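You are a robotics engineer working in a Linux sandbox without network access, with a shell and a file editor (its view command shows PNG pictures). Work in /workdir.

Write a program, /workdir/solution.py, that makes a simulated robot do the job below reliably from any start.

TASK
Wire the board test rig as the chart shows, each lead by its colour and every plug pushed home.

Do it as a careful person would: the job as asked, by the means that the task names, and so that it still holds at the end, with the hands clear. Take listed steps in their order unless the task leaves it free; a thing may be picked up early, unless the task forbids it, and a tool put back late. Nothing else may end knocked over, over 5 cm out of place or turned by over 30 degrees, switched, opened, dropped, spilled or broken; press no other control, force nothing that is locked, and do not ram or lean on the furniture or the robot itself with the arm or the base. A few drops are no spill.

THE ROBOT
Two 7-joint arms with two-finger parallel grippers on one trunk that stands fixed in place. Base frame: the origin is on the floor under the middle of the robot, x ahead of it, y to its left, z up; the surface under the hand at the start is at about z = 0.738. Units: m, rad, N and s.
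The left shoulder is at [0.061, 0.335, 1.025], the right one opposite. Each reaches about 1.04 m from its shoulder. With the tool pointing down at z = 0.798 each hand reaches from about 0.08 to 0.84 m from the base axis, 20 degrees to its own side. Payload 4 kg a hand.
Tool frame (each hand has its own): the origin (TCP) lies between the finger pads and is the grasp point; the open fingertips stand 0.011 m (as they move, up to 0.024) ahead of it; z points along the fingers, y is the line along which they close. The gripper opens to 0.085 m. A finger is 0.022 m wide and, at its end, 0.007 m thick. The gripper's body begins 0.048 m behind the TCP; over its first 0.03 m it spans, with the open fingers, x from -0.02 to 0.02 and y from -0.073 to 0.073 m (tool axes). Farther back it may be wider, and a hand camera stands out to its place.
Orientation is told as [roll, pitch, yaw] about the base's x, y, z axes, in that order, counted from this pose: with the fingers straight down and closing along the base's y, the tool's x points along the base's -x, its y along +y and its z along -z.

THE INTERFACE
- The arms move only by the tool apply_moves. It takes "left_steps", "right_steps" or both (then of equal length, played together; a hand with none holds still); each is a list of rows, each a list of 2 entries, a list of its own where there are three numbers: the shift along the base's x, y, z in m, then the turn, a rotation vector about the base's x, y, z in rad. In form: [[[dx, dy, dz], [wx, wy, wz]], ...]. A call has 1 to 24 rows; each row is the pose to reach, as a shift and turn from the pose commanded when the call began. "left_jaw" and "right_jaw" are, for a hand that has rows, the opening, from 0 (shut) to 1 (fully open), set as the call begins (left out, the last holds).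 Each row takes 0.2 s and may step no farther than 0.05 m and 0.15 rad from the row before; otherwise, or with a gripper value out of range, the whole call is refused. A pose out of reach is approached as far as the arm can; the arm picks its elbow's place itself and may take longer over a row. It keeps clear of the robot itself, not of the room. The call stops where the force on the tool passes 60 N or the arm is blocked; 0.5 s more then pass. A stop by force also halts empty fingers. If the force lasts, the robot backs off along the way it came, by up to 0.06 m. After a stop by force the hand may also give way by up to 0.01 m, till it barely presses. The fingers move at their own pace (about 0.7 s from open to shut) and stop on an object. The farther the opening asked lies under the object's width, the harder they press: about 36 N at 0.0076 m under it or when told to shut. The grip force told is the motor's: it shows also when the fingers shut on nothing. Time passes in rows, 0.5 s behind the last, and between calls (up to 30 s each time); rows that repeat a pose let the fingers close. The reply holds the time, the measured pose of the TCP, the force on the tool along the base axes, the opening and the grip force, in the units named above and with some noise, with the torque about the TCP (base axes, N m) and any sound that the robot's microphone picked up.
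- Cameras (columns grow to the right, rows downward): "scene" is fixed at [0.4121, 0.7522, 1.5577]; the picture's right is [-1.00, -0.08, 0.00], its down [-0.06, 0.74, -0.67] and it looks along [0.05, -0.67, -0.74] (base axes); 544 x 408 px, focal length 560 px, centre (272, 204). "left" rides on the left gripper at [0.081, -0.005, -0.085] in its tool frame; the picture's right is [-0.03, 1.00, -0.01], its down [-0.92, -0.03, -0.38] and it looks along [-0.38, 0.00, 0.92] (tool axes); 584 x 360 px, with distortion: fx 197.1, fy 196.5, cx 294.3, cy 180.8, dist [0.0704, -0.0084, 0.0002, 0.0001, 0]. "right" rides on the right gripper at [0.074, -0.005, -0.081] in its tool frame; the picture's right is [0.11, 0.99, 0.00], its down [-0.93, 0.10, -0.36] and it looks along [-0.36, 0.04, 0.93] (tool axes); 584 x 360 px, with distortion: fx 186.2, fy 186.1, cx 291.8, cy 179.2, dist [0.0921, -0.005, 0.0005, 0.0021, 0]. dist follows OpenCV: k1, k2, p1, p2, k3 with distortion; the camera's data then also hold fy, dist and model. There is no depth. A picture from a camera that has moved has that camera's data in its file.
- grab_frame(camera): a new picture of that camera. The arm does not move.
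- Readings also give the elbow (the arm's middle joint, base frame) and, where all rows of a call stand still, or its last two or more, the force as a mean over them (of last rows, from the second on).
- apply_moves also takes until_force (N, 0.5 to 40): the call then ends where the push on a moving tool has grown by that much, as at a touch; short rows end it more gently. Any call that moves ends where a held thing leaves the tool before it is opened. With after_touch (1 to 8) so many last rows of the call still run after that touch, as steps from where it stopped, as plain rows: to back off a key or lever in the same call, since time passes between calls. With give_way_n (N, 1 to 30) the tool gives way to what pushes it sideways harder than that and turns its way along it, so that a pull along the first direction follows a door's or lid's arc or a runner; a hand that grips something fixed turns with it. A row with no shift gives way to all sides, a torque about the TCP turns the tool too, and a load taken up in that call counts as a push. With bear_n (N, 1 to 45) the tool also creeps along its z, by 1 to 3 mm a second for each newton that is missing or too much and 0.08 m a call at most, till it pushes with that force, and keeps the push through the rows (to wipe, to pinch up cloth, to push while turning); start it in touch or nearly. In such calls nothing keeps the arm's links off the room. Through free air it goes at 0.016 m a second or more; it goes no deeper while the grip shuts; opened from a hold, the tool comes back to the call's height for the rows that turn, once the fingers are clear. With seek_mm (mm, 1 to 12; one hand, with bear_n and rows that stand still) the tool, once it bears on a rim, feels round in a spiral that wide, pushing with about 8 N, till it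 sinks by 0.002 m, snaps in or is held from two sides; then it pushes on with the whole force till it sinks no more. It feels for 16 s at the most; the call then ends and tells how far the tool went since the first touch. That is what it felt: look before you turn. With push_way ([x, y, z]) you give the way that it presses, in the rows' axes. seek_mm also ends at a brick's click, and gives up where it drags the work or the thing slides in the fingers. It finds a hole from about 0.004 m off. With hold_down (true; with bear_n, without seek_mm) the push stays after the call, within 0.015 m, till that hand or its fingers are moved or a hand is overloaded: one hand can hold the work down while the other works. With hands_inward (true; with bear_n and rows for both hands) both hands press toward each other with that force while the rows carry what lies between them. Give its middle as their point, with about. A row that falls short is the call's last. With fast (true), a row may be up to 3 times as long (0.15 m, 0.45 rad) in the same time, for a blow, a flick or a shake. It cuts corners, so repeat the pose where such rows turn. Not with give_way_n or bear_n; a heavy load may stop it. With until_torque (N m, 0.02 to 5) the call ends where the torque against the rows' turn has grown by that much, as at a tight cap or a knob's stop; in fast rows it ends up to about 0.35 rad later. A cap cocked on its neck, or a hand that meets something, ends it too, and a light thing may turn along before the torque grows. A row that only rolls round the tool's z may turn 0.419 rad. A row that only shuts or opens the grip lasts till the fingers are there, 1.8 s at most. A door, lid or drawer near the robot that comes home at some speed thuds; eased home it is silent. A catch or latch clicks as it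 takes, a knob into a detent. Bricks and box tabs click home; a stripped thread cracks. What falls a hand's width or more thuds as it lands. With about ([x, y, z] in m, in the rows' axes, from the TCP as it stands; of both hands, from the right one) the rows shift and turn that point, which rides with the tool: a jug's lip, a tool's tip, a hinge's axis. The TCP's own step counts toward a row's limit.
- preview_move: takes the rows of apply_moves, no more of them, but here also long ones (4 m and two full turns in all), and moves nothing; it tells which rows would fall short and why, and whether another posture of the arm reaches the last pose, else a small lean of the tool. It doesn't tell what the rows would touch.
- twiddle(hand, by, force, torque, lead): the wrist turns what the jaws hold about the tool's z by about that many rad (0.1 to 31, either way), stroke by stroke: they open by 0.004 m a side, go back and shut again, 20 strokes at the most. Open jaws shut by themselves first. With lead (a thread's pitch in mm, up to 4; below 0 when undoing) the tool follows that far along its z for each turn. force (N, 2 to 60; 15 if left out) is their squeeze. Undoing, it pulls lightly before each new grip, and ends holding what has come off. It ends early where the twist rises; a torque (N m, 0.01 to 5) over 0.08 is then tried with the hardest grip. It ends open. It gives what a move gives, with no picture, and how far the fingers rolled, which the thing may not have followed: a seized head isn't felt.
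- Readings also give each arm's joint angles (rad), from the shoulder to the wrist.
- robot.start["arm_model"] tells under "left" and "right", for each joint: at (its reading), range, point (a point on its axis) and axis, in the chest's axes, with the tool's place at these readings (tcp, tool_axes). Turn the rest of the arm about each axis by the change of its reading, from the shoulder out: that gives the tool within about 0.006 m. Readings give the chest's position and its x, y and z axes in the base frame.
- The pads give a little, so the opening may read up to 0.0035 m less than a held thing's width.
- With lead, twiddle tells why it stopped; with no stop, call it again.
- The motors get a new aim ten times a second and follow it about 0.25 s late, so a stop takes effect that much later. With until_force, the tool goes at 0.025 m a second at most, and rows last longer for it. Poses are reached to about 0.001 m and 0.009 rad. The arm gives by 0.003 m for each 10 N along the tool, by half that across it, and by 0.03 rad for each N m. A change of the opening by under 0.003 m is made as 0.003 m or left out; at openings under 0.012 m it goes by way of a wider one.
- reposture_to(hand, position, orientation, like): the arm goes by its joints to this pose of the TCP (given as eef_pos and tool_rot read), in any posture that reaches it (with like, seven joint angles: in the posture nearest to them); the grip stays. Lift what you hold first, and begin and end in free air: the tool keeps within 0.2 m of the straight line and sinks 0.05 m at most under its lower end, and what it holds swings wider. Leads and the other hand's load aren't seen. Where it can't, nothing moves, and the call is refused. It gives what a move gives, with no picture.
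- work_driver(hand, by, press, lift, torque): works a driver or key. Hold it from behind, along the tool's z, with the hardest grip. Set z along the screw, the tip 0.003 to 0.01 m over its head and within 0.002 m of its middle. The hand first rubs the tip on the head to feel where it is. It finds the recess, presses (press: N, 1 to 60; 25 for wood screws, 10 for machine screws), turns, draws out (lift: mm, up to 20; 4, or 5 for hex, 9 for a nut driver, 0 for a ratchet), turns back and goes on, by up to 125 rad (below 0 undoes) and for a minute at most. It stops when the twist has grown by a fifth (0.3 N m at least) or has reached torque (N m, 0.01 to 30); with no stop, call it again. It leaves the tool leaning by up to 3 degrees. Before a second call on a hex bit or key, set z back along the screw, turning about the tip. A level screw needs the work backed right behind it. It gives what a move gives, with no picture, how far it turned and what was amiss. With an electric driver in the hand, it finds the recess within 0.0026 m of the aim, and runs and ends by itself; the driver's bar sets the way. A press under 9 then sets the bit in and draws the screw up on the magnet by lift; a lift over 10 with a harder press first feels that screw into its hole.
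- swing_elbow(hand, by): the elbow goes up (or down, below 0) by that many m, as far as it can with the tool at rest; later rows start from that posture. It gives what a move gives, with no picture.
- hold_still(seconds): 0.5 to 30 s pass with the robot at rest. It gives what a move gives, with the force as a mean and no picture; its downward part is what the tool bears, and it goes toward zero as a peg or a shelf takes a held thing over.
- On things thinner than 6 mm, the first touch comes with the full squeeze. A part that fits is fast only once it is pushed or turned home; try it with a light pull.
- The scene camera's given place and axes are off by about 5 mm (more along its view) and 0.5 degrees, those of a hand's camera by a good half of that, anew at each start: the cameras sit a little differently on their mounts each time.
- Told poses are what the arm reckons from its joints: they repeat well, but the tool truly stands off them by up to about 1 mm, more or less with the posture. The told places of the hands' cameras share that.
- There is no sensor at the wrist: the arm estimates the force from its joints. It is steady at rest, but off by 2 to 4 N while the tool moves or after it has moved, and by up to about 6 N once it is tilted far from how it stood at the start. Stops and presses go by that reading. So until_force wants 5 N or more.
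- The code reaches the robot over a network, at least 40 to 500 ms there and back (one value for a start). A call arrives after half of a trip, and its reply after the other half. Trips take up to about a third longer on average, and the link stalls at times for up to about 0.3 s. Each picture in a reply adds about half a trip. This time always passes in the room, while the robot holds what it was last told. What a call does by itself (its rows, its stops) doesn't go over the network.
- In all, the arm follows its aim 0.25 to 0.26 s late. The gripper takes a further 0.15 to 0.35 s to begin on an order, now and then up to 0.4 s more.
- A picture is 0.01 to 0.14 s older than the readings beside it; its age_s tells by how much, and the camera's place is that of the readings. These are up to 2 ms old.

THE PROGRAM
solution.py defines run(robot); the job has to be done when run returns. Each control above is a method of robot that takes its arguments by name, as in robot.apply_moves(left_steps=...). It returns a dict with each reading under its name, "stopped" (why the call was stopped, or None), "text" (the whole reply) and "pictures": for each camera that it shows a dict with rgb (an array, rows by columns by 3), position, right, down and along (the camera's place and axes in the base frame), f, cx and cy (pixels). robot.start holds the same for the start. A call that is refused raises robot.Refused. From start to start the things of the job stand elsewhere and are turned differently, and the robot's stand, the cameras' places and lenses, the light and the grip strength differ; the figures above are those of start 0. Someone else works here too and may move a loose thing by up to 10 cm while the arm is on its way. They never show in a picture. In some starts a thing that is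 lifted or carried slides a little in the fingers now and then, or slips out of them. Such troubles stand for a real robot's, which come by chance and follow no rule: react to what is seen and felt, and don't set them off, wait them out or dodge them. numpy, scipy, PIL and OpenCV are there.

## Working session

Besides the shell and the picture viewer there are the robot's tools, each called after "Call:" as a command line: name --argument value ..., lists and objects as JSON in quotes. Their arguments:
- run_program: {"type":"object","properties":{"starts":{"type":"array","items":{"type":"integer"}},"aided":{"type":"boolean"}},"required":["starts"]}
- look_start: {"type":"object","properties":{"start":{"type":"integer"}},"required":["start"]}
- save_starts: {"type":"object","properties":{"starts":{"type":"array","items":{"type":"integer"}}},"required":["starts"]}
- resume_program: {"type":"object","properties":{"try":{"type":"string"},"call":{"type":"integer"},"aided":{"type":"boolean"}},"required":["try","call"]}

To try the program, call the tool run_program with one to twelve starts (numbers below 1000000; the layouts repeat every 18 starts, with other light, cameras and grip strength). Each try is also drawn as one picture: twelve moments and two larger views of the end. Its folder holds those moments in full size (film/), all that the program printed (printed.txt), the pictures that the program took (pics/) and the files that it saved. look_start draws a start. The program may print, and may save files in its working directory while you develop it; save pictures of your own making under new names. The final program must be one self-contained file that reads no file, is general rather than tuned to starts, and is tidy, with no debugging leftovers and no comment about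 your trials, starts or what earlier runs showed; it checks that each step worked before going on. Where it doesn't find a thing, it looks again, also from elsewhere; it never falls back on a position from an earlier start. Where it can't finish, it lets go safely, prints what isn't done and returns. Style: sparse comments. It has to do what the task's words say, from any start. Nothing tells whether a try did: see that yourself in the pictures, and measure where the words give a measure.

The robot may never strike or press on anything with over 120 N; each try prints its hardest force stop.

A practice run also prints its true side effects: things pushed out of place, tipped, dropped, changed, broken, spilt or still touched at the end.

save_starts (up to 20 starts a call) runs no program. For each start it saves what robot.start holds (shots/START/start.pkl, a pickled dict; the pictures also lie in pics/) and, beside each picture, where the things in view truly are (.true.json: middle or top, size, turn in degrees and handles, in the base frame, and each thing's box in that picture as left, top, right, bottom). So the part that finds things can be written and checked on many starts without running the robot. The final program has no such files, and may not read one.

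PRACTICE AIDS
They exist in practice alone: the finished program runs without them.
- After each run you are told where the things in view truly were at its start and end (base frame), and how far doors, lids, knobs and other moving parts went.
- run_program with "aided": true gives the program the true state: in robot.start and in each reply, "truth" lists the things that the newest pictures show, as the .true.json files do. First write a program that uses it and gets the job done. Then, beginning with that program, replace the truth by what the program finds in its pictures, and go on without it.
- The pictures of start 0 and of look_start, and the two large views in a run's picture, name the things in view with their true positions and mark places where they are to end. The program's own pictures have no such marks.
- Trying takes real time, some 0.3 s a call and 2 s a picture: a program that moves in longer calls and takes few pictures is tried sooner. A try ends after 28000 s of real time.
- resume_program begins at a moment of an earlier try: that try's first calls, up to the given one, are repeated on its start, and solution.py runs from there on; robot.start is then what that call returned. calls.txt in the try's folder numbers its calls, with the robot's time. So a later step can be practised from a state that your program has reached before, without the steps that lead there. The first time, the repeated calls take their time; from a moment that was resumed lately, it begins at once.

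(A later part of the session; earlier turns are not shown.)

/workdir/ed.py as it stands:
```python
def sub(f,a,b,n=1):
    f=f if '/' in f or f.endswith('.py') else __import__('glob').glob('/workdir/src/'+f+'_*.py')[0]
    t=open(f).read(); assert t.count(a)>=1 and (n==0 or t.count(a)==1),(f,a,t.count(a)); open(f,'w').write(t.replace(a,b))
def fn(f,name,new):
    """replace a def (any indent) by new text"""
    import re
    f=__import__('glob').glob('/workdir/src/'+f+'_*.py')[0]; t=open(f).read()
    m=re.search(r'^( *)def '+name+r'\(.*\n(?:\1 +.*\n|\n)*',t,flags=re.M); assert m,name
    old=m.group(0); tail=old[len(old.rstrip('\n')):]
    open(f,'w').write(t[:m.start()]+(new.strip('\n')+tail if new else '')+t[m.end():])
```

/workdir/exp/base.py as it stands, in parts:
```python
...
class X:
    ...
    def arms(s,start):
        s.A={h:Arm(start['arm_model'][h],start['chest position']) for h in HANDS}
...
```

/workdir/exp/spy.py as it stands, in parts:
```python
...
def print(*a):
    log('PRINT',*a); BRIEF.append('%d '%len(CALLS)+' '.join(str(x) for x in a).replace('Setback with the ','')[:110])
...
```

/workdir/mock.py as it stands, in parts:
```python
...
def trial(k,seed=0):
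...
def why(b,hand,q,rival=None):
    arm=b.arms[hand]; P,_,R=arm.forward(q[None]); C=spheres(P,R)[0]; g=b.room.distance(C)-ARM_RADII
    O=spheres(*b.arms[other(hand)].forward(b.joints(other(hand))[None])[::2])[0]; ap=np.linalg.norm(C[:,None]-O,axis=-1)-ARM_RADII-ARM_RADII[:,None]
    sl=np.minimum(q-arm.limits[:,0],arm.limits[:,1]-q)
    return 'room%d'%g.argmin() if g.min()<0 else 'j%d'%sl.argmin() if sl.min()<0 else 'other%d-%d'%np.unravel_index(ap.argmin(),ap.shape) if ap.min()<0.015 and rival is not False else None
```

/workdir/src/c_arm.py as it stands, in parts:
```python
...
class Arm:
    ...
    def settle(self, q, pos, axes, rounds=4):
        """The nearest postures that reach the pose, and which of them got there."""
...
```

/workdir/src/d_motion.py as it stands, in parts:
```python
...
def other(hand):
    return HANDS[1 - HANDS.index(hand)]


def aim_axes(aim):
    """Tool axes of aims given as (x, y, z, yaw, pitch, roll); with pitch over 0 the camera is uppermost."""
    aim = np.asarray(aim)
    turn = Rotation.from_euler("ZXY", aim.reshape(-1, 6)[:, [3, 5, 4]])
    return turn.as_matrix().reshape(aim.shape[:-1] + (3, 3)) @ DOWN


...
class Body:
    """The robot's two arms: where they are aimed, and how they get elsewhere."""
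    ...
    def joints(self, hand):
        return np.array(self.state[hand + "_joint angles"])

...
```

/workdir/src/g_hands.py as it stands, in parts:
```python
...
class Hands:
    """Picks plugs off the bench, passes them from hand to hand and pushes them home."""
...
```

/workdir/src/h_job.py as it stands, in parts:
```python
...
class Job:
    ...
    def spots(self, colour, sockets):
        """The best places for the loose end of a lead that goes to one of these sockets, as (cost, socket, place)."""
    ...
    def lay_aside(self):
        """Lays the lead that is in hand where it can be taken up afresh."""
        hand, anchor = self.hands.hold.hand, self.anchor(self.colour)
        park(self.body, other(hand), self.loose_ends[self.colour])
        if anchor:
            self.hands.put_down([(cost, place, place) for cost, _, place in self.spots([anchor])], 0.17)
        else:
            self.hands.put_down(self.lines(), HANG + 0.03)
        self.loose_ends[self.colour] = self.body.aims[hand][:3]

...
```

```bash
cd /workdir && cat mock.py mm.sh && cat src/b_room.py
```

```text
import os; os.environ['OMP_NUM_THREADS']=os.environ['OPENBLAS_NUM_THREADS']='1'
from dev import *
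import f_survey,g_hands,h_job,traceback
VERB=0
ROOMS=pickle.load(open('rooms.pkl','rb'))
WIRING={'grey':['DC OUT','DC IN'],'red':['REGULATOR +','AMMETER IN'],'black':['REGULATOR -','BAT -'],'yellow':['AMMETER OUT','BAT +'],'green':['TEST -','VOLTMETER -'],'blue':['TEST +','VOLTMETER +'],'white':['FLASHER USB','JIG USB']}
def things(s):
    T=[]
    for k in (s%18,s%18+18):
        for f in glob.glob(f'/workdir/shots/{k}/pics/*.true.json'):
            d=json.load(open(f)); T+=d['things'] if isinstance(d,dict) else d
    return T
class Mock:
    class Refused(Exception): pass
    def __init__(s,k):
        s.start=start(k)[0]; s.b=Body(None,s.start); s.q={h:s.b.joints(h) for h in HANDS}; s.told=dict(s.b.told); s.w={h:0.085 for h in HANDS}; s.t=0; s.rep=0; s.gw=0.0096; s.n=0; s.where=[]
    def reply(s,text=''):
        r={'stopped':None,'text':text,'clock':s.t}; s.n+=1
        for h in HANDS:
            P,_,R=s.b.arms[h].forward(s.q[h][None]); r[h+'_eef_pos']=P[0,7]; r[h+'_elbow']=P[0,3]; r[h+'_tool_rot']=Rotation.from_matrix(R[0]@DOWN).as_euler('xyz'); r[h+'_joint angles']=s.q[h]; r[h+'_width']=s.w[h]; r[h+'_wrist_force']=[0,0,0]
        return r
    def apply_moves(s,**k):
        text=''
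        for h in HANDS:
            if h+'_jaw' in k: s.w[h]=k[h+'_jaw']*0.085 or (s.gw2 if s.w[other(h)]==s.gw else s.gw); s.t+=0.5
            p0,R0=s.told[h]; last=np.zeros(3),np.eye(3)
            for d,w in k.get(h+'_steps',[]):
                assert np.linalg.norm(d-last[0])<0.05 and np.linalg.norm(rotvec(rot(w)@last[1].T))<0.15; last=np.array(d),rot(w)
                s.told[h]=p0+d,rot(w)@R0; q,ok=s.b.arms[h].settle(s.q[h][None],*s.told[h],6); s.t+=0.2
                if not ok[0] or s.b.arms[h].slack(q)[0]<-0.01: text='out of reach'; s.told[h]=[x[0] for x in s.b.arms[h].forward(s.q[h][None])[::2]]; s.told[h][0]=s.told[h][0][7]; break
                s.q[h]=q[0]
        s.t+=0.8; r=s.reply(text)
        if 'bear_n' in k: r['heard']='snap'; s.t+=5
        return r
    def reposture_to(s,hand,position,like,orientation):
        s.told[hand]=np.array(position),Rotation.from_euler('xyz',orientation).as_matrix()@DOWN
        s.where.append((s.n,[f.name for f in traceback.extract_stack() if f.name not in ('go','start_best','take_up','reposture_to','look_at','look_down')][-1],hand[0]))
        s.t+=np.abs(s.q[hand]-like).max()/0.33+1; s.rep+=1; s.q[hand]=s.b.arms[hand].settle(np.array([like]),*s.told[hand])[0][0]; return s.reply()
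    def grab_frame(s,camera): s.t+=0.5; return s.start
def trial(k,seed=0):
    rng=np.random.default_rng(k+100*seed); m=Mock(k); rig,bench=ROOMS[k]; T=things(k)
    ch=[t for t in T if 'chart' in t['name']]
    chart=Frame(*bench.world([0.41,bench.local(rig.centre)[1],0])[:2],rig.table,bench.yaw+rng.uniform(-.2,.2))
    f_survey.spot_rig=lambda v:(1,rig); f_survey.settle_rig=lambda r,v:(rig,{h:np.zeros(6) for h in HANDS},[]); f_survey.RigTop=lambda *a:None; Room.follow_rig=lambda s,v:s.rig; f_survey.pale_tint=lambda *a:0; f_survey.find_bench=lambda *a:bench; f_survey.find_chart=lambda *a:chart; f_survey.read_chart=lambda *a:WIRING
    room=Room(rig,bench,chart); P={}
    for c in ORDER:
        L=[t for t in T if t['name'].startswith(c) and 'lead' in t['name']]; P[c]=[]
        for t in truth(k):
            if t['name'].startswith(c) and L: P[c].append(Plug(c,kinds_of(c)[:2][-1],at_height(t['centre'],rig.table+0.005),unit(at_height(np.subtract(t['centre'],L[0]['centre']),0)),0.9))
        while not P[c]:
            p=rig.world([rng.uniform(-.15,.2),rng.uniform(.25,.48)*(1 if c in('grey','red','yellow') else -1),-0.045])
            if room.on_bench(p)>0.12 and room.distance(p+0.1*UP)>0.09: P[c].append(Plug(c,kinds_of(c)[rng.integers(len(kinds_of(c)[:2]))],p,rot_z(rng.uniform(0,6.3))[:,0],0.9))
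    body=Body(m,m.start); J=[]
    def fp(g,colours):
        j=J[0]
        if j.colour and len(j.free_sockets(j.colour))==1:
            kd=[x for x in kinds_of(j.colour) if x.name!={'FLASHER USB':'slim','JIG USB':'wide'}.get(j.free_sockets(j.colour)[0])]
            return [Plug(j.colour,kd[rng.integers(len(kd))],at_height(j.loose_ends[j.colour],rig.table+0.005),rot_z(rng.normal()*0.7)@unit(at_height(j.loose_ends[j.colour]-rig.centre,0)),0.9)]
        return [p for c in colours for p in P[c]]
    def rf(g,p,*a): m.gw=p.kind.width; m.gw2=p.kind.height; return p
    h_job.Ground=lambda *a:None; h_job.find_plugs=fp; h_job.refit=rf; h_job.finger_room=lambda g,p:(float(room.from_board(p.centre)<0.03)*.05,0.024); h_job.clutter=lambda g,G,c:(cv2.resize(rng.uniform(0,1,(8,14)),G.shape[1::-1])*0.04>rng.uniform(0,1,G.shape[:2]),np.zeros(G.shape[:2],bool)); g_hands.find_ring=lambda v,r,n,reach:(r.socket(n),1)
    t0=time.time()
    h_job.find_cords=lambda *a:[]
    def att(self,step):
        try: step()
        except Trouble as e:
            tb=traceback.extract_tb(sys.exc_info()[2]); print('\n  ',k,self.colour,e,[f'{f.name}' for f in tb[1:]],np.round(list(body.aims.values()),2).tolist() if VERB else '')
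            if step.__name__ in('begin_lead','finish_lead') and 'forced' not in str(e):
                self.hands.hold=None; self.room.filled[self.free_sockets(self.colour)[0]]=self.colour
                if self.free_sockets(self.colour): self.room.filled[self.free_sockets(self.colour)[0]]=self.colour
            return False
        return True
    Job.attempt=att
    try:
        w=f_survey.survey(body); ts=m.t; J.append(Job(body,w)); J[0].work()
        print(k,'%.0fs r%d;'%(m.t,m.rep),flush=True,end=' ')
    except Trouble as e:
        tb=traceback.extract_tb(sys.exc_info()[2]); print(k,'FAIL',e,[f'{f.name}:{f.lineno}' for f in tb[1:]],np.round(list(body.aims.values()),2).tolist(),flush=True)
if __name__=='__main__':
    for k in sys.argv[2:]: trial(int(k),int(sys.argv[1]))
def why(b,hand,q,rival=None):
    arm=b.arms[hand]; P,_,R=arm.forward(q[None]); C=spheres(P,R)[0]; g=b.room.distance(C)-ARM_RADII
    O=spheres(*b.arms[other(hand)].forward(b.joints(other(hand))[None])[::2])[0]; ap=np.linalg.norm(C[:,None]-O,axis=-1)-ARM_RADII-ARM_RADII[:,None]
    sl=np.minimum(q-arm.limits[:,0],arm.limits[:,1]-q)
    return 'room%d'%g.argmin() if g.min()<0 else 'j%d'%sl.argmin() if sl.min()<0 else 'other%d-%d'%np.unravel_index(ap.argmin(),ap.shape) if ap.min()<0.015 and rival is not False else None
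(timeout 560 python3 mock.py $1 0 1 2 3 4 5 6 7 8 > tmp/m1.txt 2>&1 & timeout 560 python3 mock.py $1 9 10 11 12 13 14 15 16 17 > tmp/m2.txt 2>&1; wait); cat tmp/m1.txt tmp/m2.txt | sed 's/array//g; s/Setback with the//; s/  */ /g' | cut -c1-330 | head -40
from b_rig import *

BENCH_DEPTH, BENCH_WIDTH = 0.79, 1.24
CHART_WIDTH, CHART_HEIGHT, CHART_DEPTH, CHART_LEAN = 0.42, 0.265, 0.195, np.radians(30)
# The chart draws the rig: scale, and the place of the rig's middle, up its face and to the left.
CHART_SCALE, CHART_MIDDLE = np.array([1.107, 1.075]), np.array([0.142, 0.0])
INKS = {"red": (190, 55, 55), "black": (45, 48, 55), "yellow": (210, 190, 55), "green": (55, 145, 85), "blue": (55, 90, 185)}
BANANA_SOCKETS = [name for name, socket in SOCKETS.items() if socket[2] in (RED, BLACK)]
MODULE_BOX = np.array([[-0.1, -0.17, -RIG_HEIGHT], [0.1, 0.17, 0]])
BOARD_BOX = np.array([[-0.11, -0.18, -RIG_HEIGHT], [0.11, 0.18, 0.012 - RIG_HEIGHT]])


def hits_box(frame, box, origin, rays, margin):
    origin, rays = frame.local(origin), rays @ frame.axes + 1e-9
    near, far = (box[0] - margin - origin) / rays, (box[1] + margin - origin) / rays
    return np.minimum(near, far).max(-1).clip(0) < np.maximum(near, far).min(-1)


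def past_rig(view, rig, rays):
    return ~hits_box(rig, MODULE_BOX, view.pos, rays, 0.003) & ~hits_box(rig, BOARD_BOX, view.pos, rays, 0.003)


def wood_colour(view, rig):
    """The log colour of the bench beside the rig, if the picture shows enough of it."""
    rays = view.all_rays()
    x, y, _ = np.abs(rig.local(view.on_plane(rays, rig.table))).transpose(2, 0, 1)
    beside = view.past_fingers(rays) & past_rig(view, rig, rays) & (x < 0.14) & (y > 0.2) & (y < 0.4)
    return log_colour(np.median(view.rgb[beside], 0)) if beside.sum() > 500 else None


def pale_tint(views, rig):
    """The log colour of the regulator's top against the wood."""
    top, tints = plane_grid(rig.world([0.059, -0.006, 0]), 0.035, 0.06, 0.004), []
    for view in views:
        (rgb, seen), wood = view.sample(top), wood_colour(view, rig)
        seen &= view.past_fingers(top - view.pos)
        if seen.mean() > 0.5 and wood is not None:
            tints.append(log_colour(np.percentile(rgb[seen], 70, axis=0)) - wood)
    if not tints:
        raise Trouble("the bench doesn't show beside the rig")
    return np.median(tints, 0)


def find_bench(views, rig):
    """The frame at the bench's near right corner, from the edges of its top."""
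    step, best, images = 0.006, (0.0, None), []
    depth, width = round(BENCH_DEPTH / step), round(BENCH_WIDTH / step)
    for view in views:
        rays, wood = view.all_rays(), wood_colour(view, rig)
        if wood is not None:
            clear = view.past_fingers(rays) & past_rig(view, rig, rays)
            images.append((view, np.where(clear[..., None], log_colour(cv2.blur(view.rgb, (3, 3))) - wood, np.nan)))
    for yaw in np.radians(np.arange(-30, 31, 1.0)):
        grid = plane_grid(rig.world([0, 0, -RIG_HEIGHT]) + 0.125 * rot_z(yaw)[:, 0], 0.54, 0.85, step, yaw)
        edges = np.zeros((2, 2) + grid.shape[:2], np.float32)
        looks = np.ones((2, 1) + grid.shape[:2], np.float32)
        for view, image in images:
            colour, seen = view.sample(grid, image)
            wooden = np.exp(-(colour ** 2) @ np.float32([2, 20, 20]))
            for axis in (0, 1):
                jump = np.sqrt((np.roll(colour, 1, axis) - np.roll(colour, -1, axis)) ** 2 @ np.float32([1, 4, 4]))
                looks[axis] += seen & np.isfinite(jump)
                for end, inward in enumerate((-3, 3)):
                    edges[axis, end] += np.nan_to_num(np.clip(jump - 0.06, 0, 0.2) * seen * np.roll(wooden, inward, axis))
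        edges /= looks
        rows, columns = edges[0].cumsum(2), edges[1].cumsum(1)
        rows, columns = rows[:, :, width:] - rows[:, :, :-width], columns[:, depth:] - columns[:, :-depth]
        score = rows[0, :-depth] + 0.5 * rows[1, depth:] + columns[0, :, :-width] + columns[1, :, width:]
        at = np.unravel_index(score.argmax(), score.shape)
        if score[at] > best[0]:
            best = (score[at], Frame(*grid[at], yaw))
    return best[1]


def chart_dots():
    """Where the chart marks the banana sockets, in the frame at the middle of its foot."""
    up, left = (np.array([SOCKETS[name][0] for name in BANANA_SOCKETS]) / 1000 * CHART_SCALE + CHART_MIDDLE).T
    return np.column_stack([up * np.sin(CHART_LEAN), left, up * np.cos(CHART_LEAN)])


def find_chart(views, rig, bench):
    """The chart's frame, from the pattern of its dots."""
    images = []
    for view in views:
        paper = np.log(view.rgb.min(-1) + np.float32(12))
        blobs = cv2.GaussianBlur(paper, (0, 0), 6) - cv2.GaussianBlur(paper, (0, 0), 2)
        images.append(np.clip(blobs, 0, 0.4) * view.past_fingers(view.all_rays()))

    def score(places, yaw):
        points = places.reshape(-1, 1, 3) + chart_dots() @ rot_z(yaw).T
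        return np.sqrt(sum(np.multiply(*view.sample(points, image)) for view, image in zip(views, images))).mean(1)

    places = plane_grid(rig.world([0, 0, -RIG_HEIGHT]) + 0.22 * bench.axes[:, 0], 0.14, 0.25, 0.005, bench.yaw).reshape(-1, 3)
    yaws = bench.yaw + np.radians(np.arange(-30, 31, 2.0))
    scores = np.array([score(places, yaw) for yaw in yaws])
    turn, at = np.unravel_index(scores.argmax(), scores.shape)
    start = np.array([*places[at, :2], yaws[turn]])
    x, y, yaw = minimize(lambda p: -score(np.array([*p[:2], rig.table]), p[2])[0], start, method="Nelder-Mead", options={
        "initial_simplex": start + np.vstack([np.zeros(3), np.diag([0.003, 0.003, 0.02])])}).x
    return Frame(x, y, rig.table, yaw)


def read_chart(views, chart):
    """The two sockets of each lead, or None where the chart can't be made out."""
    dots = chart.world(chart_dots())
    ring = np.array([[np.sin(CHART_LEAN) * np.sin(a), np.cos(a), np.cos(CHART_LEAN) * np.sin(a)]
                     for a in np.linspace(0, 2 * np.pi, 16, endpoint=False)]) @ chart.axes.T
    total, count = 0, 0
    for view in views:
        ink, paper = [view.sample(dots[:, None] + radius * ring) for radius in (0.003, 0.013)]
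        seen = paper[1].all(1) & view.past_fingers(dots[:, None] + 0.013 * ring - view.pos).all(1)
        total += seen[:, None] * (log_colour(ink[0].mean(1)) - log_colour(np.percentile(paper[0], 70, axis=1)))
        count += seen[:, None]
    if not np.all(count):
        return None
    inks = np.repeat(log_colour(list(INKS.values())) - log_colour([195] * 3), 2, 0)
    tints = total / np.maximum(np.linalg.norm(total, axis=1, keepdims=True), 0.4 * count)
    likeness = tints @ inks.T / np.linalg.norm(inks, axis=1)
    order = linear_sum_assignment(-likeness.T)[1]
    if likeness[order, range(len(order))].min() < 0.8:
        return None
    wiring = {colour: [BANANA_SOCKETS[i] for i in pair] for colour, pair in zip(INKS, order.reshape(-1, 2))}
    return {**wiring, "grey": ["DC OUT", "DC IN"], "white": ["FLASHER USB", "JIG USB"]}
```

```bash
cd /workdir && cat > tmp/e.py <<'E'
from ed import *
sub('mock.py',"f_survey.RigTop=lambda *a:None;","f_survey.RigTop=lambda *a:type('T',(),{'bareness':lambda *a:0})();")
sub('h',"self.spots([anchor])","self.spots(self.colour, [anchor])")
E
PYTHONPATH=. python3 tmp/e.py; time bash mm.sh 1
```

```text
 0 grey the hands find no place to pass the plug ['begin_lead', 'hand_over', 'hold_out'] 
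0 849s r7; 
 1 grey the hands find no place to pass the plug ['begin_lead', 'hand_over', 'hold_out'] 

 1 blue the left arm finds no clear way on ['begin_lead', 'seat_first', 'lay_out', 'follow', 'choose'] 
1 841s r23; 
 2 grey the hands find no place to pass the plug ['begin_lead', 'hand_over', 'hold_out'] 
2 864s r12; 
 3 grey the hands find no place to pass the plug ['begin_lead', 'hand_over', 'hold_out'] 

 3 blue the left arm finds no clear way on ['begin_lead', 'seat_first', 'lay_out', 'follow', 'choose'] 

 3 green the left arm finds no clear way on ['begin_lead', 'seat_first', 'lay_out', 'follow', 'choose'] 
3 702s r5; 
 4 grey the hands find no place to pass the plug ['begin_lead', 'hand_over', 'hold_out'] 
4 869s r10; 
 5 grey the hands find no place to pass the plug ['begin_lead', 'hand_over', 'hold_out'] 
5 854s r7; 
 6 green the left arm finds no clear way on ['begin_lead', 'seat_first', 'lay_out', 'follow', 'choose'] 

 6 grey the hands find no place to pass the plug ['begin_lead', 'hand_over', 'hold_out'] 
6 831s r14; 
 7 grey the hands find no place to pass the plug ['begin_lead', 'hand_over', 'hold_out'] 
7 864s r16; 
 8 green the hands find no place to pass the plug ['begin_lead', 'hand_over', 'hold_out'] 

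 8 blue the hands find no place to pass the plug ['begin_lead', 'hand_over', 'hold_out'] 

 8 black the hands find no place to pass the plug ['begin_lead', 'hand_over', 'hold_out'] 
8 713s r2; 
 9 green the left arm finds no clear way on ['begin_lead', 'seat_first', 'lay_out', 'follow', 'choose'] 

 9 blue the left arm finds no clear way on ['begin_lead', 'seat_first', 'lay_out', 'follow', 'choose'] 
9 809s r10; 
 10 grey the hands find no place to pass the plug ['begin_lead', 'hand_over', 'hold_out'] 

 10 green the left arm finds no clear way on ['begin_lead', 'seat_first', 'lay_out', 'follow', 'choose'] 
10 781s r8; 
 11 grey the hands find no place to pass the plug ['begin_lead', 'hand_over', 'hold_out'] 
real	3m6.155s
user	5m43.367s
sys	0m3.224s
```

```bash
cd /workdir && cat src/e_plugs.py src/f_survey.py exp/spy.py
```

```text
from d_motion import *

# Lengths of body and pin, width and height as it lies, and the pin's width (m).
Kind = namedtuple("Kind", "name body pin width height pin_width")
BANANA = Kind("banana", 0.026, 0.017, 0.0096, 0.0096, 0.004)
BARREL = Kind("barrel", 0.026, 0.010, 0.0100, 0.0100, 0.0055)
USB_KINDS = [Kind("wide", 0.024, 0.009, 0.016, 0.0085, 0.012), Kind("wide", 0.024, 0.009, 0.0085, 0.016, 0.0045),
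             Kind("slim", 0.022, 0.0065, 0.012, 0.0065, 0.0083), Kind("slim", 0.022, 0.0065, 0.0065, 0.012, 0.0025)]
CORD = Kind("cord", 0.0, 0.0, 0.0034, 0.0034, 0.0)
# The leads' log colours against the bench's wood; the pale ones against the regulator's top.
TINTS = {"green": (-0.2, -0.7, -0.2), "blue": (-0.15, -0.37, -0.84), "black": (-0.6, -0.08, -0.22),
         "red": (-0.15, 0.65, 0.1), "yellow": (0.03, 0.02, 0.6)}
PALE_TINTS = {"white": (0.09, 0.03, 0.04), "grey": (-0.21, 0.0, -0.02)}
TINT_WEIGHTS = np.float32([1, 3, 2])

# The middle of the body, the direction of the pin, and how well it matched.
Plug = namedtuple("Plug", "colour kind centre axis score")


def kinds_of(colour):
    return {"grey": [BARREL], "white": USB_KINDS}.get(colour, [BANANA])


def look_alikes(colour):
    return list(PALE_TINTS) if colour in PALE_TINTS else [colour]


def crosswise(kind):
    """The same plug, turned a quarter round its pin."""
    return USB_KINDS[USB_KINDS.index(kind) ^ 1] if kind in USB_KINDS else kind


def disc(radius):
    return cv2.getStructuringElement(cv2.MORPH_ELLIPSE, (2 * radius + 1, 2 * radius + 1))


class Ground:
    """What a picture shows of the bench's top, as contrast against the bare wood."""

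    def __init__(self, view, room):
        self.view, self.table, rig, rays = view, room.rig.table, room.rig, view.all_rays()
        tints = {**TINTS, **{colour: room.pale + tint for colour, tint in PALE_TINTS.items()}}
        self.tints = {colour: tint * TINT_WEIGHTS for colour, tint in tints.items()}
        points = view.on_plane(rays, rig.table)
        chart = np.array([[0, -CHART_WIDTH / 2, 0], [CHART_DEPTH, CHART_WIDTH / 2, 0.02]])
        self.valid = (view.past_fingers(rays) & past_rig(view, rig, rays) & (room.on_bench(points) > 0.004)
                      & ~hits_box(room.chart, chart, view.pos, rays, 0.01) & (np.linalg.norm(points - view.pos, axis=-1) < 0.5))
        colour = log_colour(view.rgb)
        smooth = cv2.blur(colour, (3, 3))
        wood = np.median(smooth[self.valid], 0) if self.valid.any() else 0
        coloured = self.valid & (np.linalg.norm((smooth - wood) * [0, 3, 2], axis=-1) > 0.6)
        radius = round(0.016 * view.f[0] / (view.pos[2] - rig.table))
        self.valid &= cv2.dilate(cv2.erode(coloured.astype(np.uint8), disc(radius)), disc(2 * radius)) == 0
        for weights, limit, size in (((0.4, 3, 2), 0.55, 41), (TINT_WEIGHTS, 0.33, 21)):
            odd = ~self.valid | (np.linalg.norm((smooth - wood) * np.float32(weights), axis=-1) > limit)
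            bare = (1 - cv2.dilate(odd.astype(np.float32), disc(2)))[..., None]
            wood = (spread(smooth * bare, size) + 0.01 * wood) / (spread(bare, size)[..., None] + 0.01)
        self.contrast = (colour - wood) * TINT_WEIGHTS * self.valid[..., None]

    def sample(self, points):
        contrast, seen = self.view.sample(points, self.contrast)
        seen &= self.view.sample(points, self.valid.astype(np.float32))[0] > 0.99
        return contrast * seen[..., None], seen


def spread(image, size):
    return cv2.blur(cv2.blur(image, (size, size)), (size, size))


def share_of(contrast, tint):
    """How much of each pixel has this tint."""
    tint = np.float32(tint)
    size = np.linalg.norm(tint)
    part = contrast @ tint / size ** 2
    stray = np.linalg.norm(contrast - part[..., None] * tint, axis=-1) / (0.25 + 0.45 * size * part.clip(0, 1))
    return (part.clip(0, 1.5) * np.exp(-stray ** 4)).astype(np.float32)


def outline(kind, along, across, slant=(0.0, 0.0)):
    """A plug's picture and the weight of each place in it, seen at a slant along and across it."""
    def ramp(x):
        return np.clip(0.5 + x / 0.002, 0, 1)

    boxy = kind.width != kind.height
    half = kind.width / 2 if not boxy else (kind.width * np.cos(slant[1]) + kind.height * abs(np.sin(slant[1]))) / 2
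    across = np.abs(across)
    bulge = kind.height / 2 * abs(np.tan(slant[0])) * (1 if boxy else np.sqrt(np.clip(1 - (across / half) ** 2, 0, 1)))
    behind, ahead = -along - kind.body / 2, along - kind.body / 2
    body = ramp(half - across) * ramp(bulge - np.maximum(ahead, behind))
    tail = (along < 0) * ramp(0.0017 + 0.0012 * ramp(0.008 - behind) - across)
    pin = (along > 0) * ramp(kind.pin - ahead) * ramp(kind.pin_width / 2 - across)
    weight = (across < half + 0.003) & (behind < 0.013) & (ahead < kind.pin + 0.004)
    weight &= (across < 0.006) | (np.maximum(behind, ahead) < 0.006)
    return np.maximum.reduce([body, tail, 0.2 * pin]).astype(np.float32), weight.astype(np.float32)


def likeness(image, shape, weight):
    """Correlation of a picture with a shape at every place; faint patterns count for little."""
    weight = weight / weight.sum()
    shape = shape - (shape * weight).sum()
    mean, square = cv2.filter2D(image, -1, weight), cv2.filter2D(image ** 2, -1, weight)
    return cv2.filter2D(image, -1, shape * weight) / np.sqrt((square - mean ** 2 + 0.01) * (shape ** 2 * weight).sum())


def heading(axis):
    return np.arctan2(axis[1], axis[0])


def spot_plugs(ground, colour):
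    """Rough places of this colour's plugs in one picture."""
    step, found = 0.0015, []
    grid = plane_grid(np.array([*ground.view.pos[:2], ground.table + 0.005]), 0.36, 0.36, step)
    share = share_of(ground.sample(grid)[0], ground.tints[colour])
    thick = cv2.GaussianBlur(cv2.erode(share, disc(1)), (0, 0), 2.5) - cv2.blur(share, (21, 21))
    peaks = np.argwhere((thick == cv2.dilate(thick, disc(4))) & (thick > 0.13))
    offsets = np.mgrid[-24:25, -24:25].transpose(1, 2, 0) * step
    turns_tried = np.radians(np.arange(0, 360, 10.0))
    shapes = [(kind, turn, outline(kind, *(offsets @ rot_z(turn)[:2, :2]).transpose(2, 0, 1)))
              for kind in kinds_of(colour)[:3] for turn in turns_tried if len(peaks)]
    for i, j in sorted(peaks, key=lambda at: -thick[tuple(at)])[:5]:
        patch = cv2.getRectSubPix(share, (65, 65), (float(j), float(i)))
        scores = np.array([likeness(patch, *shape)[24:41, 24:41] for _, _, shape in shapes])
        for _ in range(2):
            k, a, b = np.unravel_index(scores.argmax(), scores.shape)
            kind, turn, _ = shapes[k]
            if scores[k, a, b] > 0.45:
                found.append(Plug(colour, kind, grid[i, j] + [(a - 8) * step, (b - 8) * step, 0], rot_z(turn)[:, 0], scores[k, a, b]))
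            scores[:, np.abs((np.mgrid[:17, :17].transpose(1, 2, 0) - [a, b]) @ rot_z(turn)[:2, 1]) < 5] = 0
    return found


def match_plug(ground, plug, reach):
    """The plug moved and turned across the line of sight to where it matches the picture best."""
    step, ray = 0.0006, unit(plug.centre - ground.view.pos)
    across = unit(np.cross(ray, plug.axis))
    slant = np.arcsin(np.clip([ray @ plug.axis, across[2]], -0.8, 0.8))
    a, b = np.mgrid[-60:61, -24:25] * step
    shape, weight = outline(plug.kind, a, b, slant)
    core = ground.sample(plug.centre + a[46:75, 21:28, None] * plug.axis + b[46:75, 21:28, None] * across)[0]
    tint, usual = np.median(core, (0, 1)) + 1e-6, ground.tints[plug.colour]
    n = round(reach / step)
    a, b = np.mgrid[-60 - n:61 + n, -24 - n:25 + n] * step
    turns_tried, results = np.linspace(-0.15, 0.15, 7), []
    for turn in turns_tried:
        u, v = np.array([[np.cos(turn), np.sin(turn)], [-np.sin(turn), np.cos(turn)]]) @ [plug.axis, across]
        share = share_of(ground.sample(plug.centre + a[..., None] * u + b[..., None] * v)[0], tint)
        at, score = peak(likeness(share, shape, weight)[60:-60, 24:-24])
        results.append((score, plug.centre + (at - n) * step @ [u, v]))
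    scores = np.array([score for score, _ in results])
    k = scores.argmax()
    turn = turns_tried[k]
    if 0 < k < 6 and scores[k - 1:k + 2].min() > 0:
        turn += 0.025 * (scores[k - 1] - scores[k + 1]) / min(scores[k - 1] - 2 * scores[k] + scores[k + 1], -1e-9)
    hue = np.arccos(np.clip(unit(tint) @ unit(usual), -1, 1))
    depth = np.log(np.linalg.norm(tint) / np.linalg.norm(usual))
    return plug._replace(centre=results[k][1], axis=plug.axis * np.cos(turn) + across * np.sin(turn),
                         score=scores[k] - 0.6 * hue ** 2 - 0.35 * depth ** 2)


def laid_flat(ground, plug):
    """The plug put back on the bench along the line of sight."""
    rays = plug.centre + np.outer([-0.01, 0.01], plug.axis) - ground.view.pos
    ends = ground.view.on_plane(rays, ground.table + plug.kind.height / 2)
    return plug._replace(centre=ends.mean(0), axis=unit(ends[1] - ends[0]))


def overlap(a, b):
    gap = b.centre - a.centre
    return abs(gap @ a.axis) < 0.02 and abs(np.cross(a.axis, gap)[2]) < 0.007


def refit(ground, plug, reach, colours):
    """The best match near a plug, of any of these colours and their kinds, either way round."""
    tries = [laid_flat(ground, plug._replace(colour=colour, kind=kind, axis=sign * plug.axis))
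             for colour in colours for kind in kinds_of(colour) for sign in (1, -1)]
    return laid_flat(ground, max((match_plug(ground, one, reach) for one in tries), key=lambda one: one.score))


def clutter(ground, points, colours):
    """Which points of a grid are taken by things of these colours, and which are hidden."""
    contrast, seen = ground.sample(points)
    return np.max([share_of(contrast, ground.tints[colour]) for colour in colours], 0) > 0.45, ~seen


def finger_room(ground, plug):
    """How crowded it is where the fingers come down beside a plug, and the best opening for them."""
    options = []
    for play, cost in ((0.007, 0.0), (0.004, 0.02)):
        across = plug.kind.width / 2 + np.arange(0.0035, play + 0.008, 0.001)
        along = plug.kind.body / 2 + np.arange(-0.011, 0.016, 0.001)
        points = (plug.centre + along[:, None, None] * plug.axis
                  + np.concatenate([across, -across])[:, None] * np.cross(UP, plug.axis))
        taken, hidden = clutter(ground, points, ground.tints)
        options.append((taken.mean() + 0.5 * hidden.mean() + cost, plug.kind.width + 2 * play))
    return min(options)


def find_plugs(ground, colours):
    """The plugs that lie on the bench in a picture, clearest first."""
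    found = [refit(ground, rough, 0.005, look_alikes(colour)) for colour in colours for rough in spot_plugs(ground, colour)]
    kept = []
    for plug in sorted(found, key=lambda plug: -plug.score):
        if plug.score > 0.6 and not any(overlap(known, plug) for known in kept):
            kept.append(plug)
    return [plug for plug in kept if plug.colour in colours]


def find_cords(ground, colour):
    """Places where a cord of this hue lies by itself."""
    grid = plane_grid(np.array([*ground.view.pos[:2], ground.table + CORD.height / 2]), 0.25, 0.25, 0.001)
    contrast, seen = ground.sample(grid)
    share, strength = share_of(contrast, ground.tints[colour]), np.linalg.norm(contrast, axis=-1) + ~seen
    turns_tried, scores = np.radians(np.arange(0, 180, 7.5)), []
    for turn in turns_tried:
        along, across, _ = np.abs(plane_grid(0, 0.025, 0.025, 0.001) @ rot_z(turn)).astype(np.float32).transpose(2, 0, 1)
        weight = np.float32((along < 0.018) & (across < 0.014))
        beside = weight * (across > 0.004)
        scores.append(likeness(share, np.exp(-(across / 0.0025) ** 2), weight) - cv2.filter2D(strength, -1, beside / beside.sum()))
    best, turn, found = np.max(scores, 0), turns_tried[np.argmax(scores, 0)], []
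    for i, j in np.argwhere((best == cv2.dilate(best, disc(8))) & (best > 0.55)):
        axis = rot_z(turn[i, j])[:, 0]
        tint = ground.sample(grid[i, j] + np.linspace(-0.015, 0.015, 20)[:, None, None] * axis)[0].mean((0, 1))
        if max(ground.tints, key=lambda name: tint @ unit(ground.tints[name])) in look_alikes(colour):
            found.append(Plug(colour, CORD, grid[i, j], axis, best[i, j]))
    return found
from e_plugs import *

CAMERAS = ("scene", *HANDS)
SIDES = {"left": 1, "right": -1}
GIVING_YAW = {"left": 1.5 * np.pi, "right": 0.5 * np.pi}


def park(body, hand, busy):
    """Takes a hand up and away from where the other is going to work."""
    now, height = body.aims[hand], body.room.rig.top + 0.22
    places = [now[:2]] + [[x, SIDES[hand] * y] for x in (0.28, 0.38, 0.5, 0.62) for y in (0.24, 0.32, 0.4, 0.48, 0.56)]
    aims = np.array([[*place, height, yaw, 0, 0] for place in places for yaw in (now[3], GIVING_YAW[hand])])
    spacing = np.minimum(np.linalg.norm(aims[:, :2] - busy[:2], axis=1), 0.14 + SIDES[hand] * (aims[:, 1] - busy[1]))
    if spacing[0] < 0.38 or now[2] < height - 0.08:
        body.go(hand, aims, 15 * np.maximum(0.4 - spacing, 0))


def settle_rig(rig, views):
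    """The rig's pose and the cameras' mounts from the rings in (hand, view) pairs, and the views that show them."""
    guesses = [rig] + [guess for score, guess in (spot_rig(view) for _, view in views[2::3]) if score > 0.6]
    rig = max(guesses, key=lambda guess: sum(len(find_rings(view, guess, 0.016)) for _, view in views[1::2]))
    mounts = {hand: np.zeros(6) for hand in HANDS}
    for reach in (0.016, 0.004):
        shots = [(hand, view, find_rings(corrected(view, mounts[hand]), rig, reach)) for hand, view in views]
        shots = [shot for shot in shots if len(shot[2]) >= 4]
        if any(sum(shot[0] == hand for shot in shots) < 2 for hand in HANDS):
            raise Trouble("the rig's sockets don't show")
        rig, mounts, _ = adjust(rig, shots)
    return rig, mounts, [corrected(view, mounts[hand]) for hand, view, _ in shots]


def sight_rig(body):
    """The rig's rough pose; the hands go up and apart if they hide it."""
    for x, y, z in ((0.4, 0.25, 1.1), (0.3, 0.2, 1.12), (0.5, 0.3, 1.14), (0.5, 0.2, 1.1)):
        score, rig = max((spot_rig(body.look(camera)) for camera in CAMERAS), key=lambda found: found[0])
        if score > 0.7:
            return rig
        for hand in sorted(HANDS, key=lambda hand: SIDES[hand] * body.aims[hand][1]):
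            body.travel(hand, [x, SIDES[hand] * y, z, body.aims[hand][3], 0, 0])
    raise Trouble("the rig isn't in sight")


def measure_room(body, rig):
    """Measures rig and bench, and calibrates the hands' cameras on the rig."""
    body.mounts = {hand: np.zeros(6) for hand in HANDS}
    wall = min(-0.48, body.state["right_elbow"][1] - 0.12, body.aims["right"][1] - 0.13)
    room = body.room = Room(rig, Frame(0, wall, rig.table, 0), Frame(*rig.centre[:2] + [0.13, 0], rig.table, 0))
    views, around = [], [body.look(camera) for camera in CAMERAS]
    for hand in sorted(HANDS, key=lambda hand: abs(body.aims[hand][1] - rig.centre[1])):
        park(body, other(hand), rig.centre)
        around.append(body.look(other(hand)))
        for distance, yaws, pitches in ((0.25, [0, 20, 40], [-25, -10]), (0.22, [85, 60, 110], [15, 0, -15]),
                                        (0.2, [175, 150, 200], [25, 35]), (0.32, [175, 150, 200], [35, 45])):
            try:
                views.append((hand, body.look_at(hand, rig.centre, distance, yaws, pitches)))
            except Trouble as trouble:
                print("Skipping a view of the rig: %s." % trouble)
    room.rig, body.mounts, clear = settle_rig(rig, views)
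    room.pale, room.rig_top = pale_tint(clear, room.rig), RigTop(clear, room.rig)
    room.bench = find_bench(around + [view for _, view in views[3::4]], room.rig)


def consult_chart(body):
    room, views = body.room, []
    hand = min(HANDS, key=lambda hand: abs(body.aims[hand][1] - room.rig.centre[1]))
    for offset, distance in (((0.15, -0.05, -0.03), 0.27), ((0.18, -0.08, 0.03), 0.3), ((0.1, 0, -0.03), 0.3),
                             ((0.2, 0.02, 0.06), 0.3), ((0.08, -0.12, -0.03), 0.25)):
        views.append(body.look_at(hand, room.rig.centre + room.bench.axes @ offset, distance, [180, 160, 200], [60, 50]))
        chart = find_chart(views, room.rig, room.bench)
        wiring = read_chart(views, chart)
        if wiring:
            room.chart = chart
            return wiring
    raise Trouble("the chart can't be read")


def survey(body):
    """Gets to know the room; tells the two sockets of each lead."""
    for _ in range(3):
        try:
            measure_room(body, sight_rig(body))
            return consult_chart(body)
        except Trouble as trouble:
            print("Looking again, as %s." % trouble)
    return None
import pickle,time,traceback,sys
np.set_printoptions(precision=4,suppress=True,linewidth=200)
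LOG=[]; VIEWS=[]; CALLS=[]; STACK=[]; CTX={}; BRIEF=[]
_print=print
def log(*a): LOG.append('%d %.0fs '%(len(CALLS),CTX.get('clock',0))+' '.join(str(x) for x in a))
def print(*a):
    log('PRINT',*a); BRIEF.append('%d '%len(CALLS)+' '.join(str(x) for x in a).replace('Setback with the ','')[:110])
class Spy:
    def __init__(s,robot): s.r=robot; s.Refused=robot.Refused; s.start=robot.start
    def __getattr__(s,name):
        def f(**kw):
            if CTX.get('clock',0)>TIME_LIMIT: raise SystemError('time')
            r=getattr(s.r,name)(**kw); CALLS.append((name,kw,{k:v for k,v in r.items() if k not in('pictures','text')},STACK[-1:]))
            if 'clock' in r:
                CTX['clock']=r['clock']; h='left' if 'left_steps' in kw or kw.get('hand')=='left' else 'right'
                F=np.array(r[h+'_wrist_force'])
                extra=[l[:150] for l in r['text'].split('\n') if not l.startswith(('left_','right_','left joints','right joints','chest','clock','hardest','stops so'))]
                if extra or np.linalg.norm(F)>7 or kw.get(h+'_jaw')==0 or 'bear_n' in kw: log(' ',STACK[-1:],h,np.array(r[h+'_eef_pos']),'F',F,'w',r[h+'_width'],{k:v for k,v in kw.items() if k in('seek_mm','bear_n')} or '',*extra)
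            elif 'heard' in r['text']: log('  frame:',r['text'])
            return r
        return f
def brief(a):
    if isinstance(a,Plug): return '%s/%s%.0f %s hd%.0f s%.2f'%(a.colour,a.kind.name,a.kind.width*1000,a.centre.round(4),np.degrees(heading(a.axis)),a.score)
    if isinstance(a,np.ndarray) and a.size<7: return a.round(4)
    if isinstance(a,float): return round(a,4)
    return a if isinstance(a,(str,bool)) else ''
def traced(owner,name):
    f=getattr(owner,name)
    def g(s,*a,**k):
        log(' '*len(STACK)+name,*map(brief,a)); STACK.append(name); CTX[owner.__name__]=s
        try: return f(s,*a,**k)
        finally:
            if name in SNAP: STACK.append('after_'+name); CTX['Body'].look('scene'); STACK.pop()
            STACK.pop()
    setattr(owner,name,g)
SNAP=('finish_lead','begin_lead','lay_aside','free_lead'); TIME_LIMIT=480
for o,names in ((Job,'begin_lead finish_lead take take_cord lay_aside clear_hands check_rig look_around'),(Hands,'pick lay_out hand_over insert push_home put_down unplug free_lead pull')):
    for n in names.split():
        if hasattr(o,n): traced(o,n)
_look=Body.look
def look(s,camera):
    CTX['Body']=s; v=_look(s,camera); d=dict(v.__dict__); d['rgb']=cv2.imencode('.png',v.rgb)[1]
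    hold=CTX['Hands'].hold if 'Hands' in CTX else None
    VIEWS.append(dict(d,n=len(CALLS),camera=camera,tag=(STACK or ['survey'])[-1],hold=hold and (hold.hand,tuple(hold.kind),*hold[2:]),poses={h:s.pose(h) for h in HANDS},colour=getattr(CTX.get('Job'),'colour',None),filled=dict(s.room.filled) if s.room else {})); return v
Body.look=look
_grip=Body.grip
def grip(s,hand,opening):
    if STACK[-1:]==['hand_over'] and opening==0: STACK.append('hov_at'); s.look(hand); STACK.pop()
    _grip(s,hand,opening)
Body.grip=grip
_fr=Room.follow_rig
def fr(s,view):
    old=s.rig; r=_fr(s,view)
    log('  rig',r and ((r.centre-old.centre)[:2]*1000).round(1),r and round(np.degrees(r.yaw-old.yaw),1),'MOVED'*(s.rig is not old),{n:round(float(s.rig_top.bareness(view,r or old,n)),2) for n in SOCKETS} if STACK[-1]=='check_rig' else '')
    return r
Room.follow_rig=fr
_run=run
def run(robot):
    t=time.time()
    try: _run(Spy(robot))
    except Exception: log(traceback.format_exc()); BRIEF.append(traceback.format_exc().strip().split("\n")[-1])
    room=CTX['Body'].room
    pickle.dump(dict(views=VIEWS,calls=CALLS,mounts=CTX['Body'].mounts,room=[(*f.centre,f.yaw) for f in (room.rig,room.bench,room.chart)]),open('spy.pkl','wb'))
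    open('log.txt','w').write('\n'.join(LOG)+'\n')
    _print('\n'.join(BRIEF[-1:]),'\n%d setbacks, %.0f s sim, %.0f s real'%(len(BRIEF),CTX['clock'],time.time()-t))
```

```bash
cd /workdir && cat > tmp/d.py <<'E'
from mock import *
import collections,mock
_ho=Hands.hold_out
def ho(s,socket,slack,spot):
    t=other(s.hold.hand)
    try: r=_ho(s,socket,slack,spot); ok='ok'
    except Trouble: ok='FAIL'; raise
    finally:
        if spot is not None: print('  ',ok,t,socket,spot.round(2),'reach %.2f'%np.linalg.norm((spot-s.body.arms[t].shoulder)[:2]))
    return r
Hands.hold_out=ho
_ch=Body.choose
def ch(s,hand,paths,costs,rival=None):
    try: return _ch(s,hand,paths,costs,rival)
    except Trouble:
        C=collections.Counter()
        for p in paths[::max(1,len(paths)//45)][:45]:
            p=np.array([s.aims[hand],*p]); q=s.joints(hand)[None]; w=None
            for k,(a,b) in enumerate(zip(p,p[1:])):
                for aim in np.linspace(a,b,12):
                    q,ok=s.arms[hand].settle(q,aim[None,:3],aim_axes(aim[None])); w=why(s,hand,q[0]) or (None if ok[0] else 'reach')
                    if w: break
                if w: break
            C[k,w]+=1
        print('   why',dict(C),np.round(list(s.aims.values()),2).tolist()); raise
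Body.choose=ch
for k in sys.argv[2:]: trial(int(k),int(sys.argv[1]))
E
(PYTHONPATH=. python3 tmp/d.py 1 3 8 > tmp/m1.txt 2>&1 & PYTHONPATH=. python3 tmp/d.py 1 9 1 > tmp/m2.txt 2>&1; wait); grep -v '^$' tmp/m1.txt tmp/m2.txt -h | cut -c1-300
```

```text
Traceback (most recent call last):
  File "/workdir/tmp/d.py", line 1, in <module>
    from mock import *
  File "/workdir/mock.py", line 2, in <module>
    from dev import *
  File "/workdir/dev.py", line 2, in <module>
    from h_job import *
  File "/workdir/src/h_job.py", line 1, in <module>
    from g_hands import *
  File "/workdir/src/g_hands.py", line 1, in <module>
    from f_survey import *
  File "/workdir/src/f_survey.py", line 1, in <module>
    from e_plugs import *
  File "/workdir/src/e_plugs.py", line 1, in <module>
    from d_motion import *
  File "/workdir/src/d_motion.py", line 1, in <module>
    from c_arm import *
  File "/workdir/src/c_arm.py", line 1, in <module>
    from b_room import *
  File "/workdir/src/b_room.py", line 1, in <module>
    from b_rig import *
  File "/workdir/src/b_rig.py", line 1, in <module>
    from a_geom import *
  File "/workdir/src/a_geom.py", line 5, in <module>
    import cv2
ModuleNotFoundError: No module named 'cv2'
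Traceback (most recent call last):
  File "/workdir/tmp/d.py", line 1, in <module>
    from mock import *
  File "/workdir/mock.py", line 2, in <module>
    from dev import *
  File "/workdir/dev.py", line 2, in <module>
    from h_job import *
  File "/workdir/src/h_job.py", line 1, in <module>
    from g_hands import *
  File "/workdir/src/g_hands.py", line 1, in <module>
    from f_survey import *
  File "/workdir/src/f_survey.py", line 1, in <module>
    from e_plugs import *
  File "/workdir/src/e_plugs.py", line 1, in <module>
    from d_motion import *
  File "/workdir/src/d_motion.py", line 1, in <module>
    from c_arm import *
  File "/workdir/src/c_arm.py", line 1, in <module>
    from b_room import *
  File "/workdir/src/b_room.py", line 1, in <module>
    from b_rig import *
  File "/workdir/src/b_rig.py", line 1, in <module>
    from a_geom import *
  File "/workdir/src/a_geom.py", line 5, in <module>
    import cv2
ModuleNotFoundError: No module named 'cv2'
```

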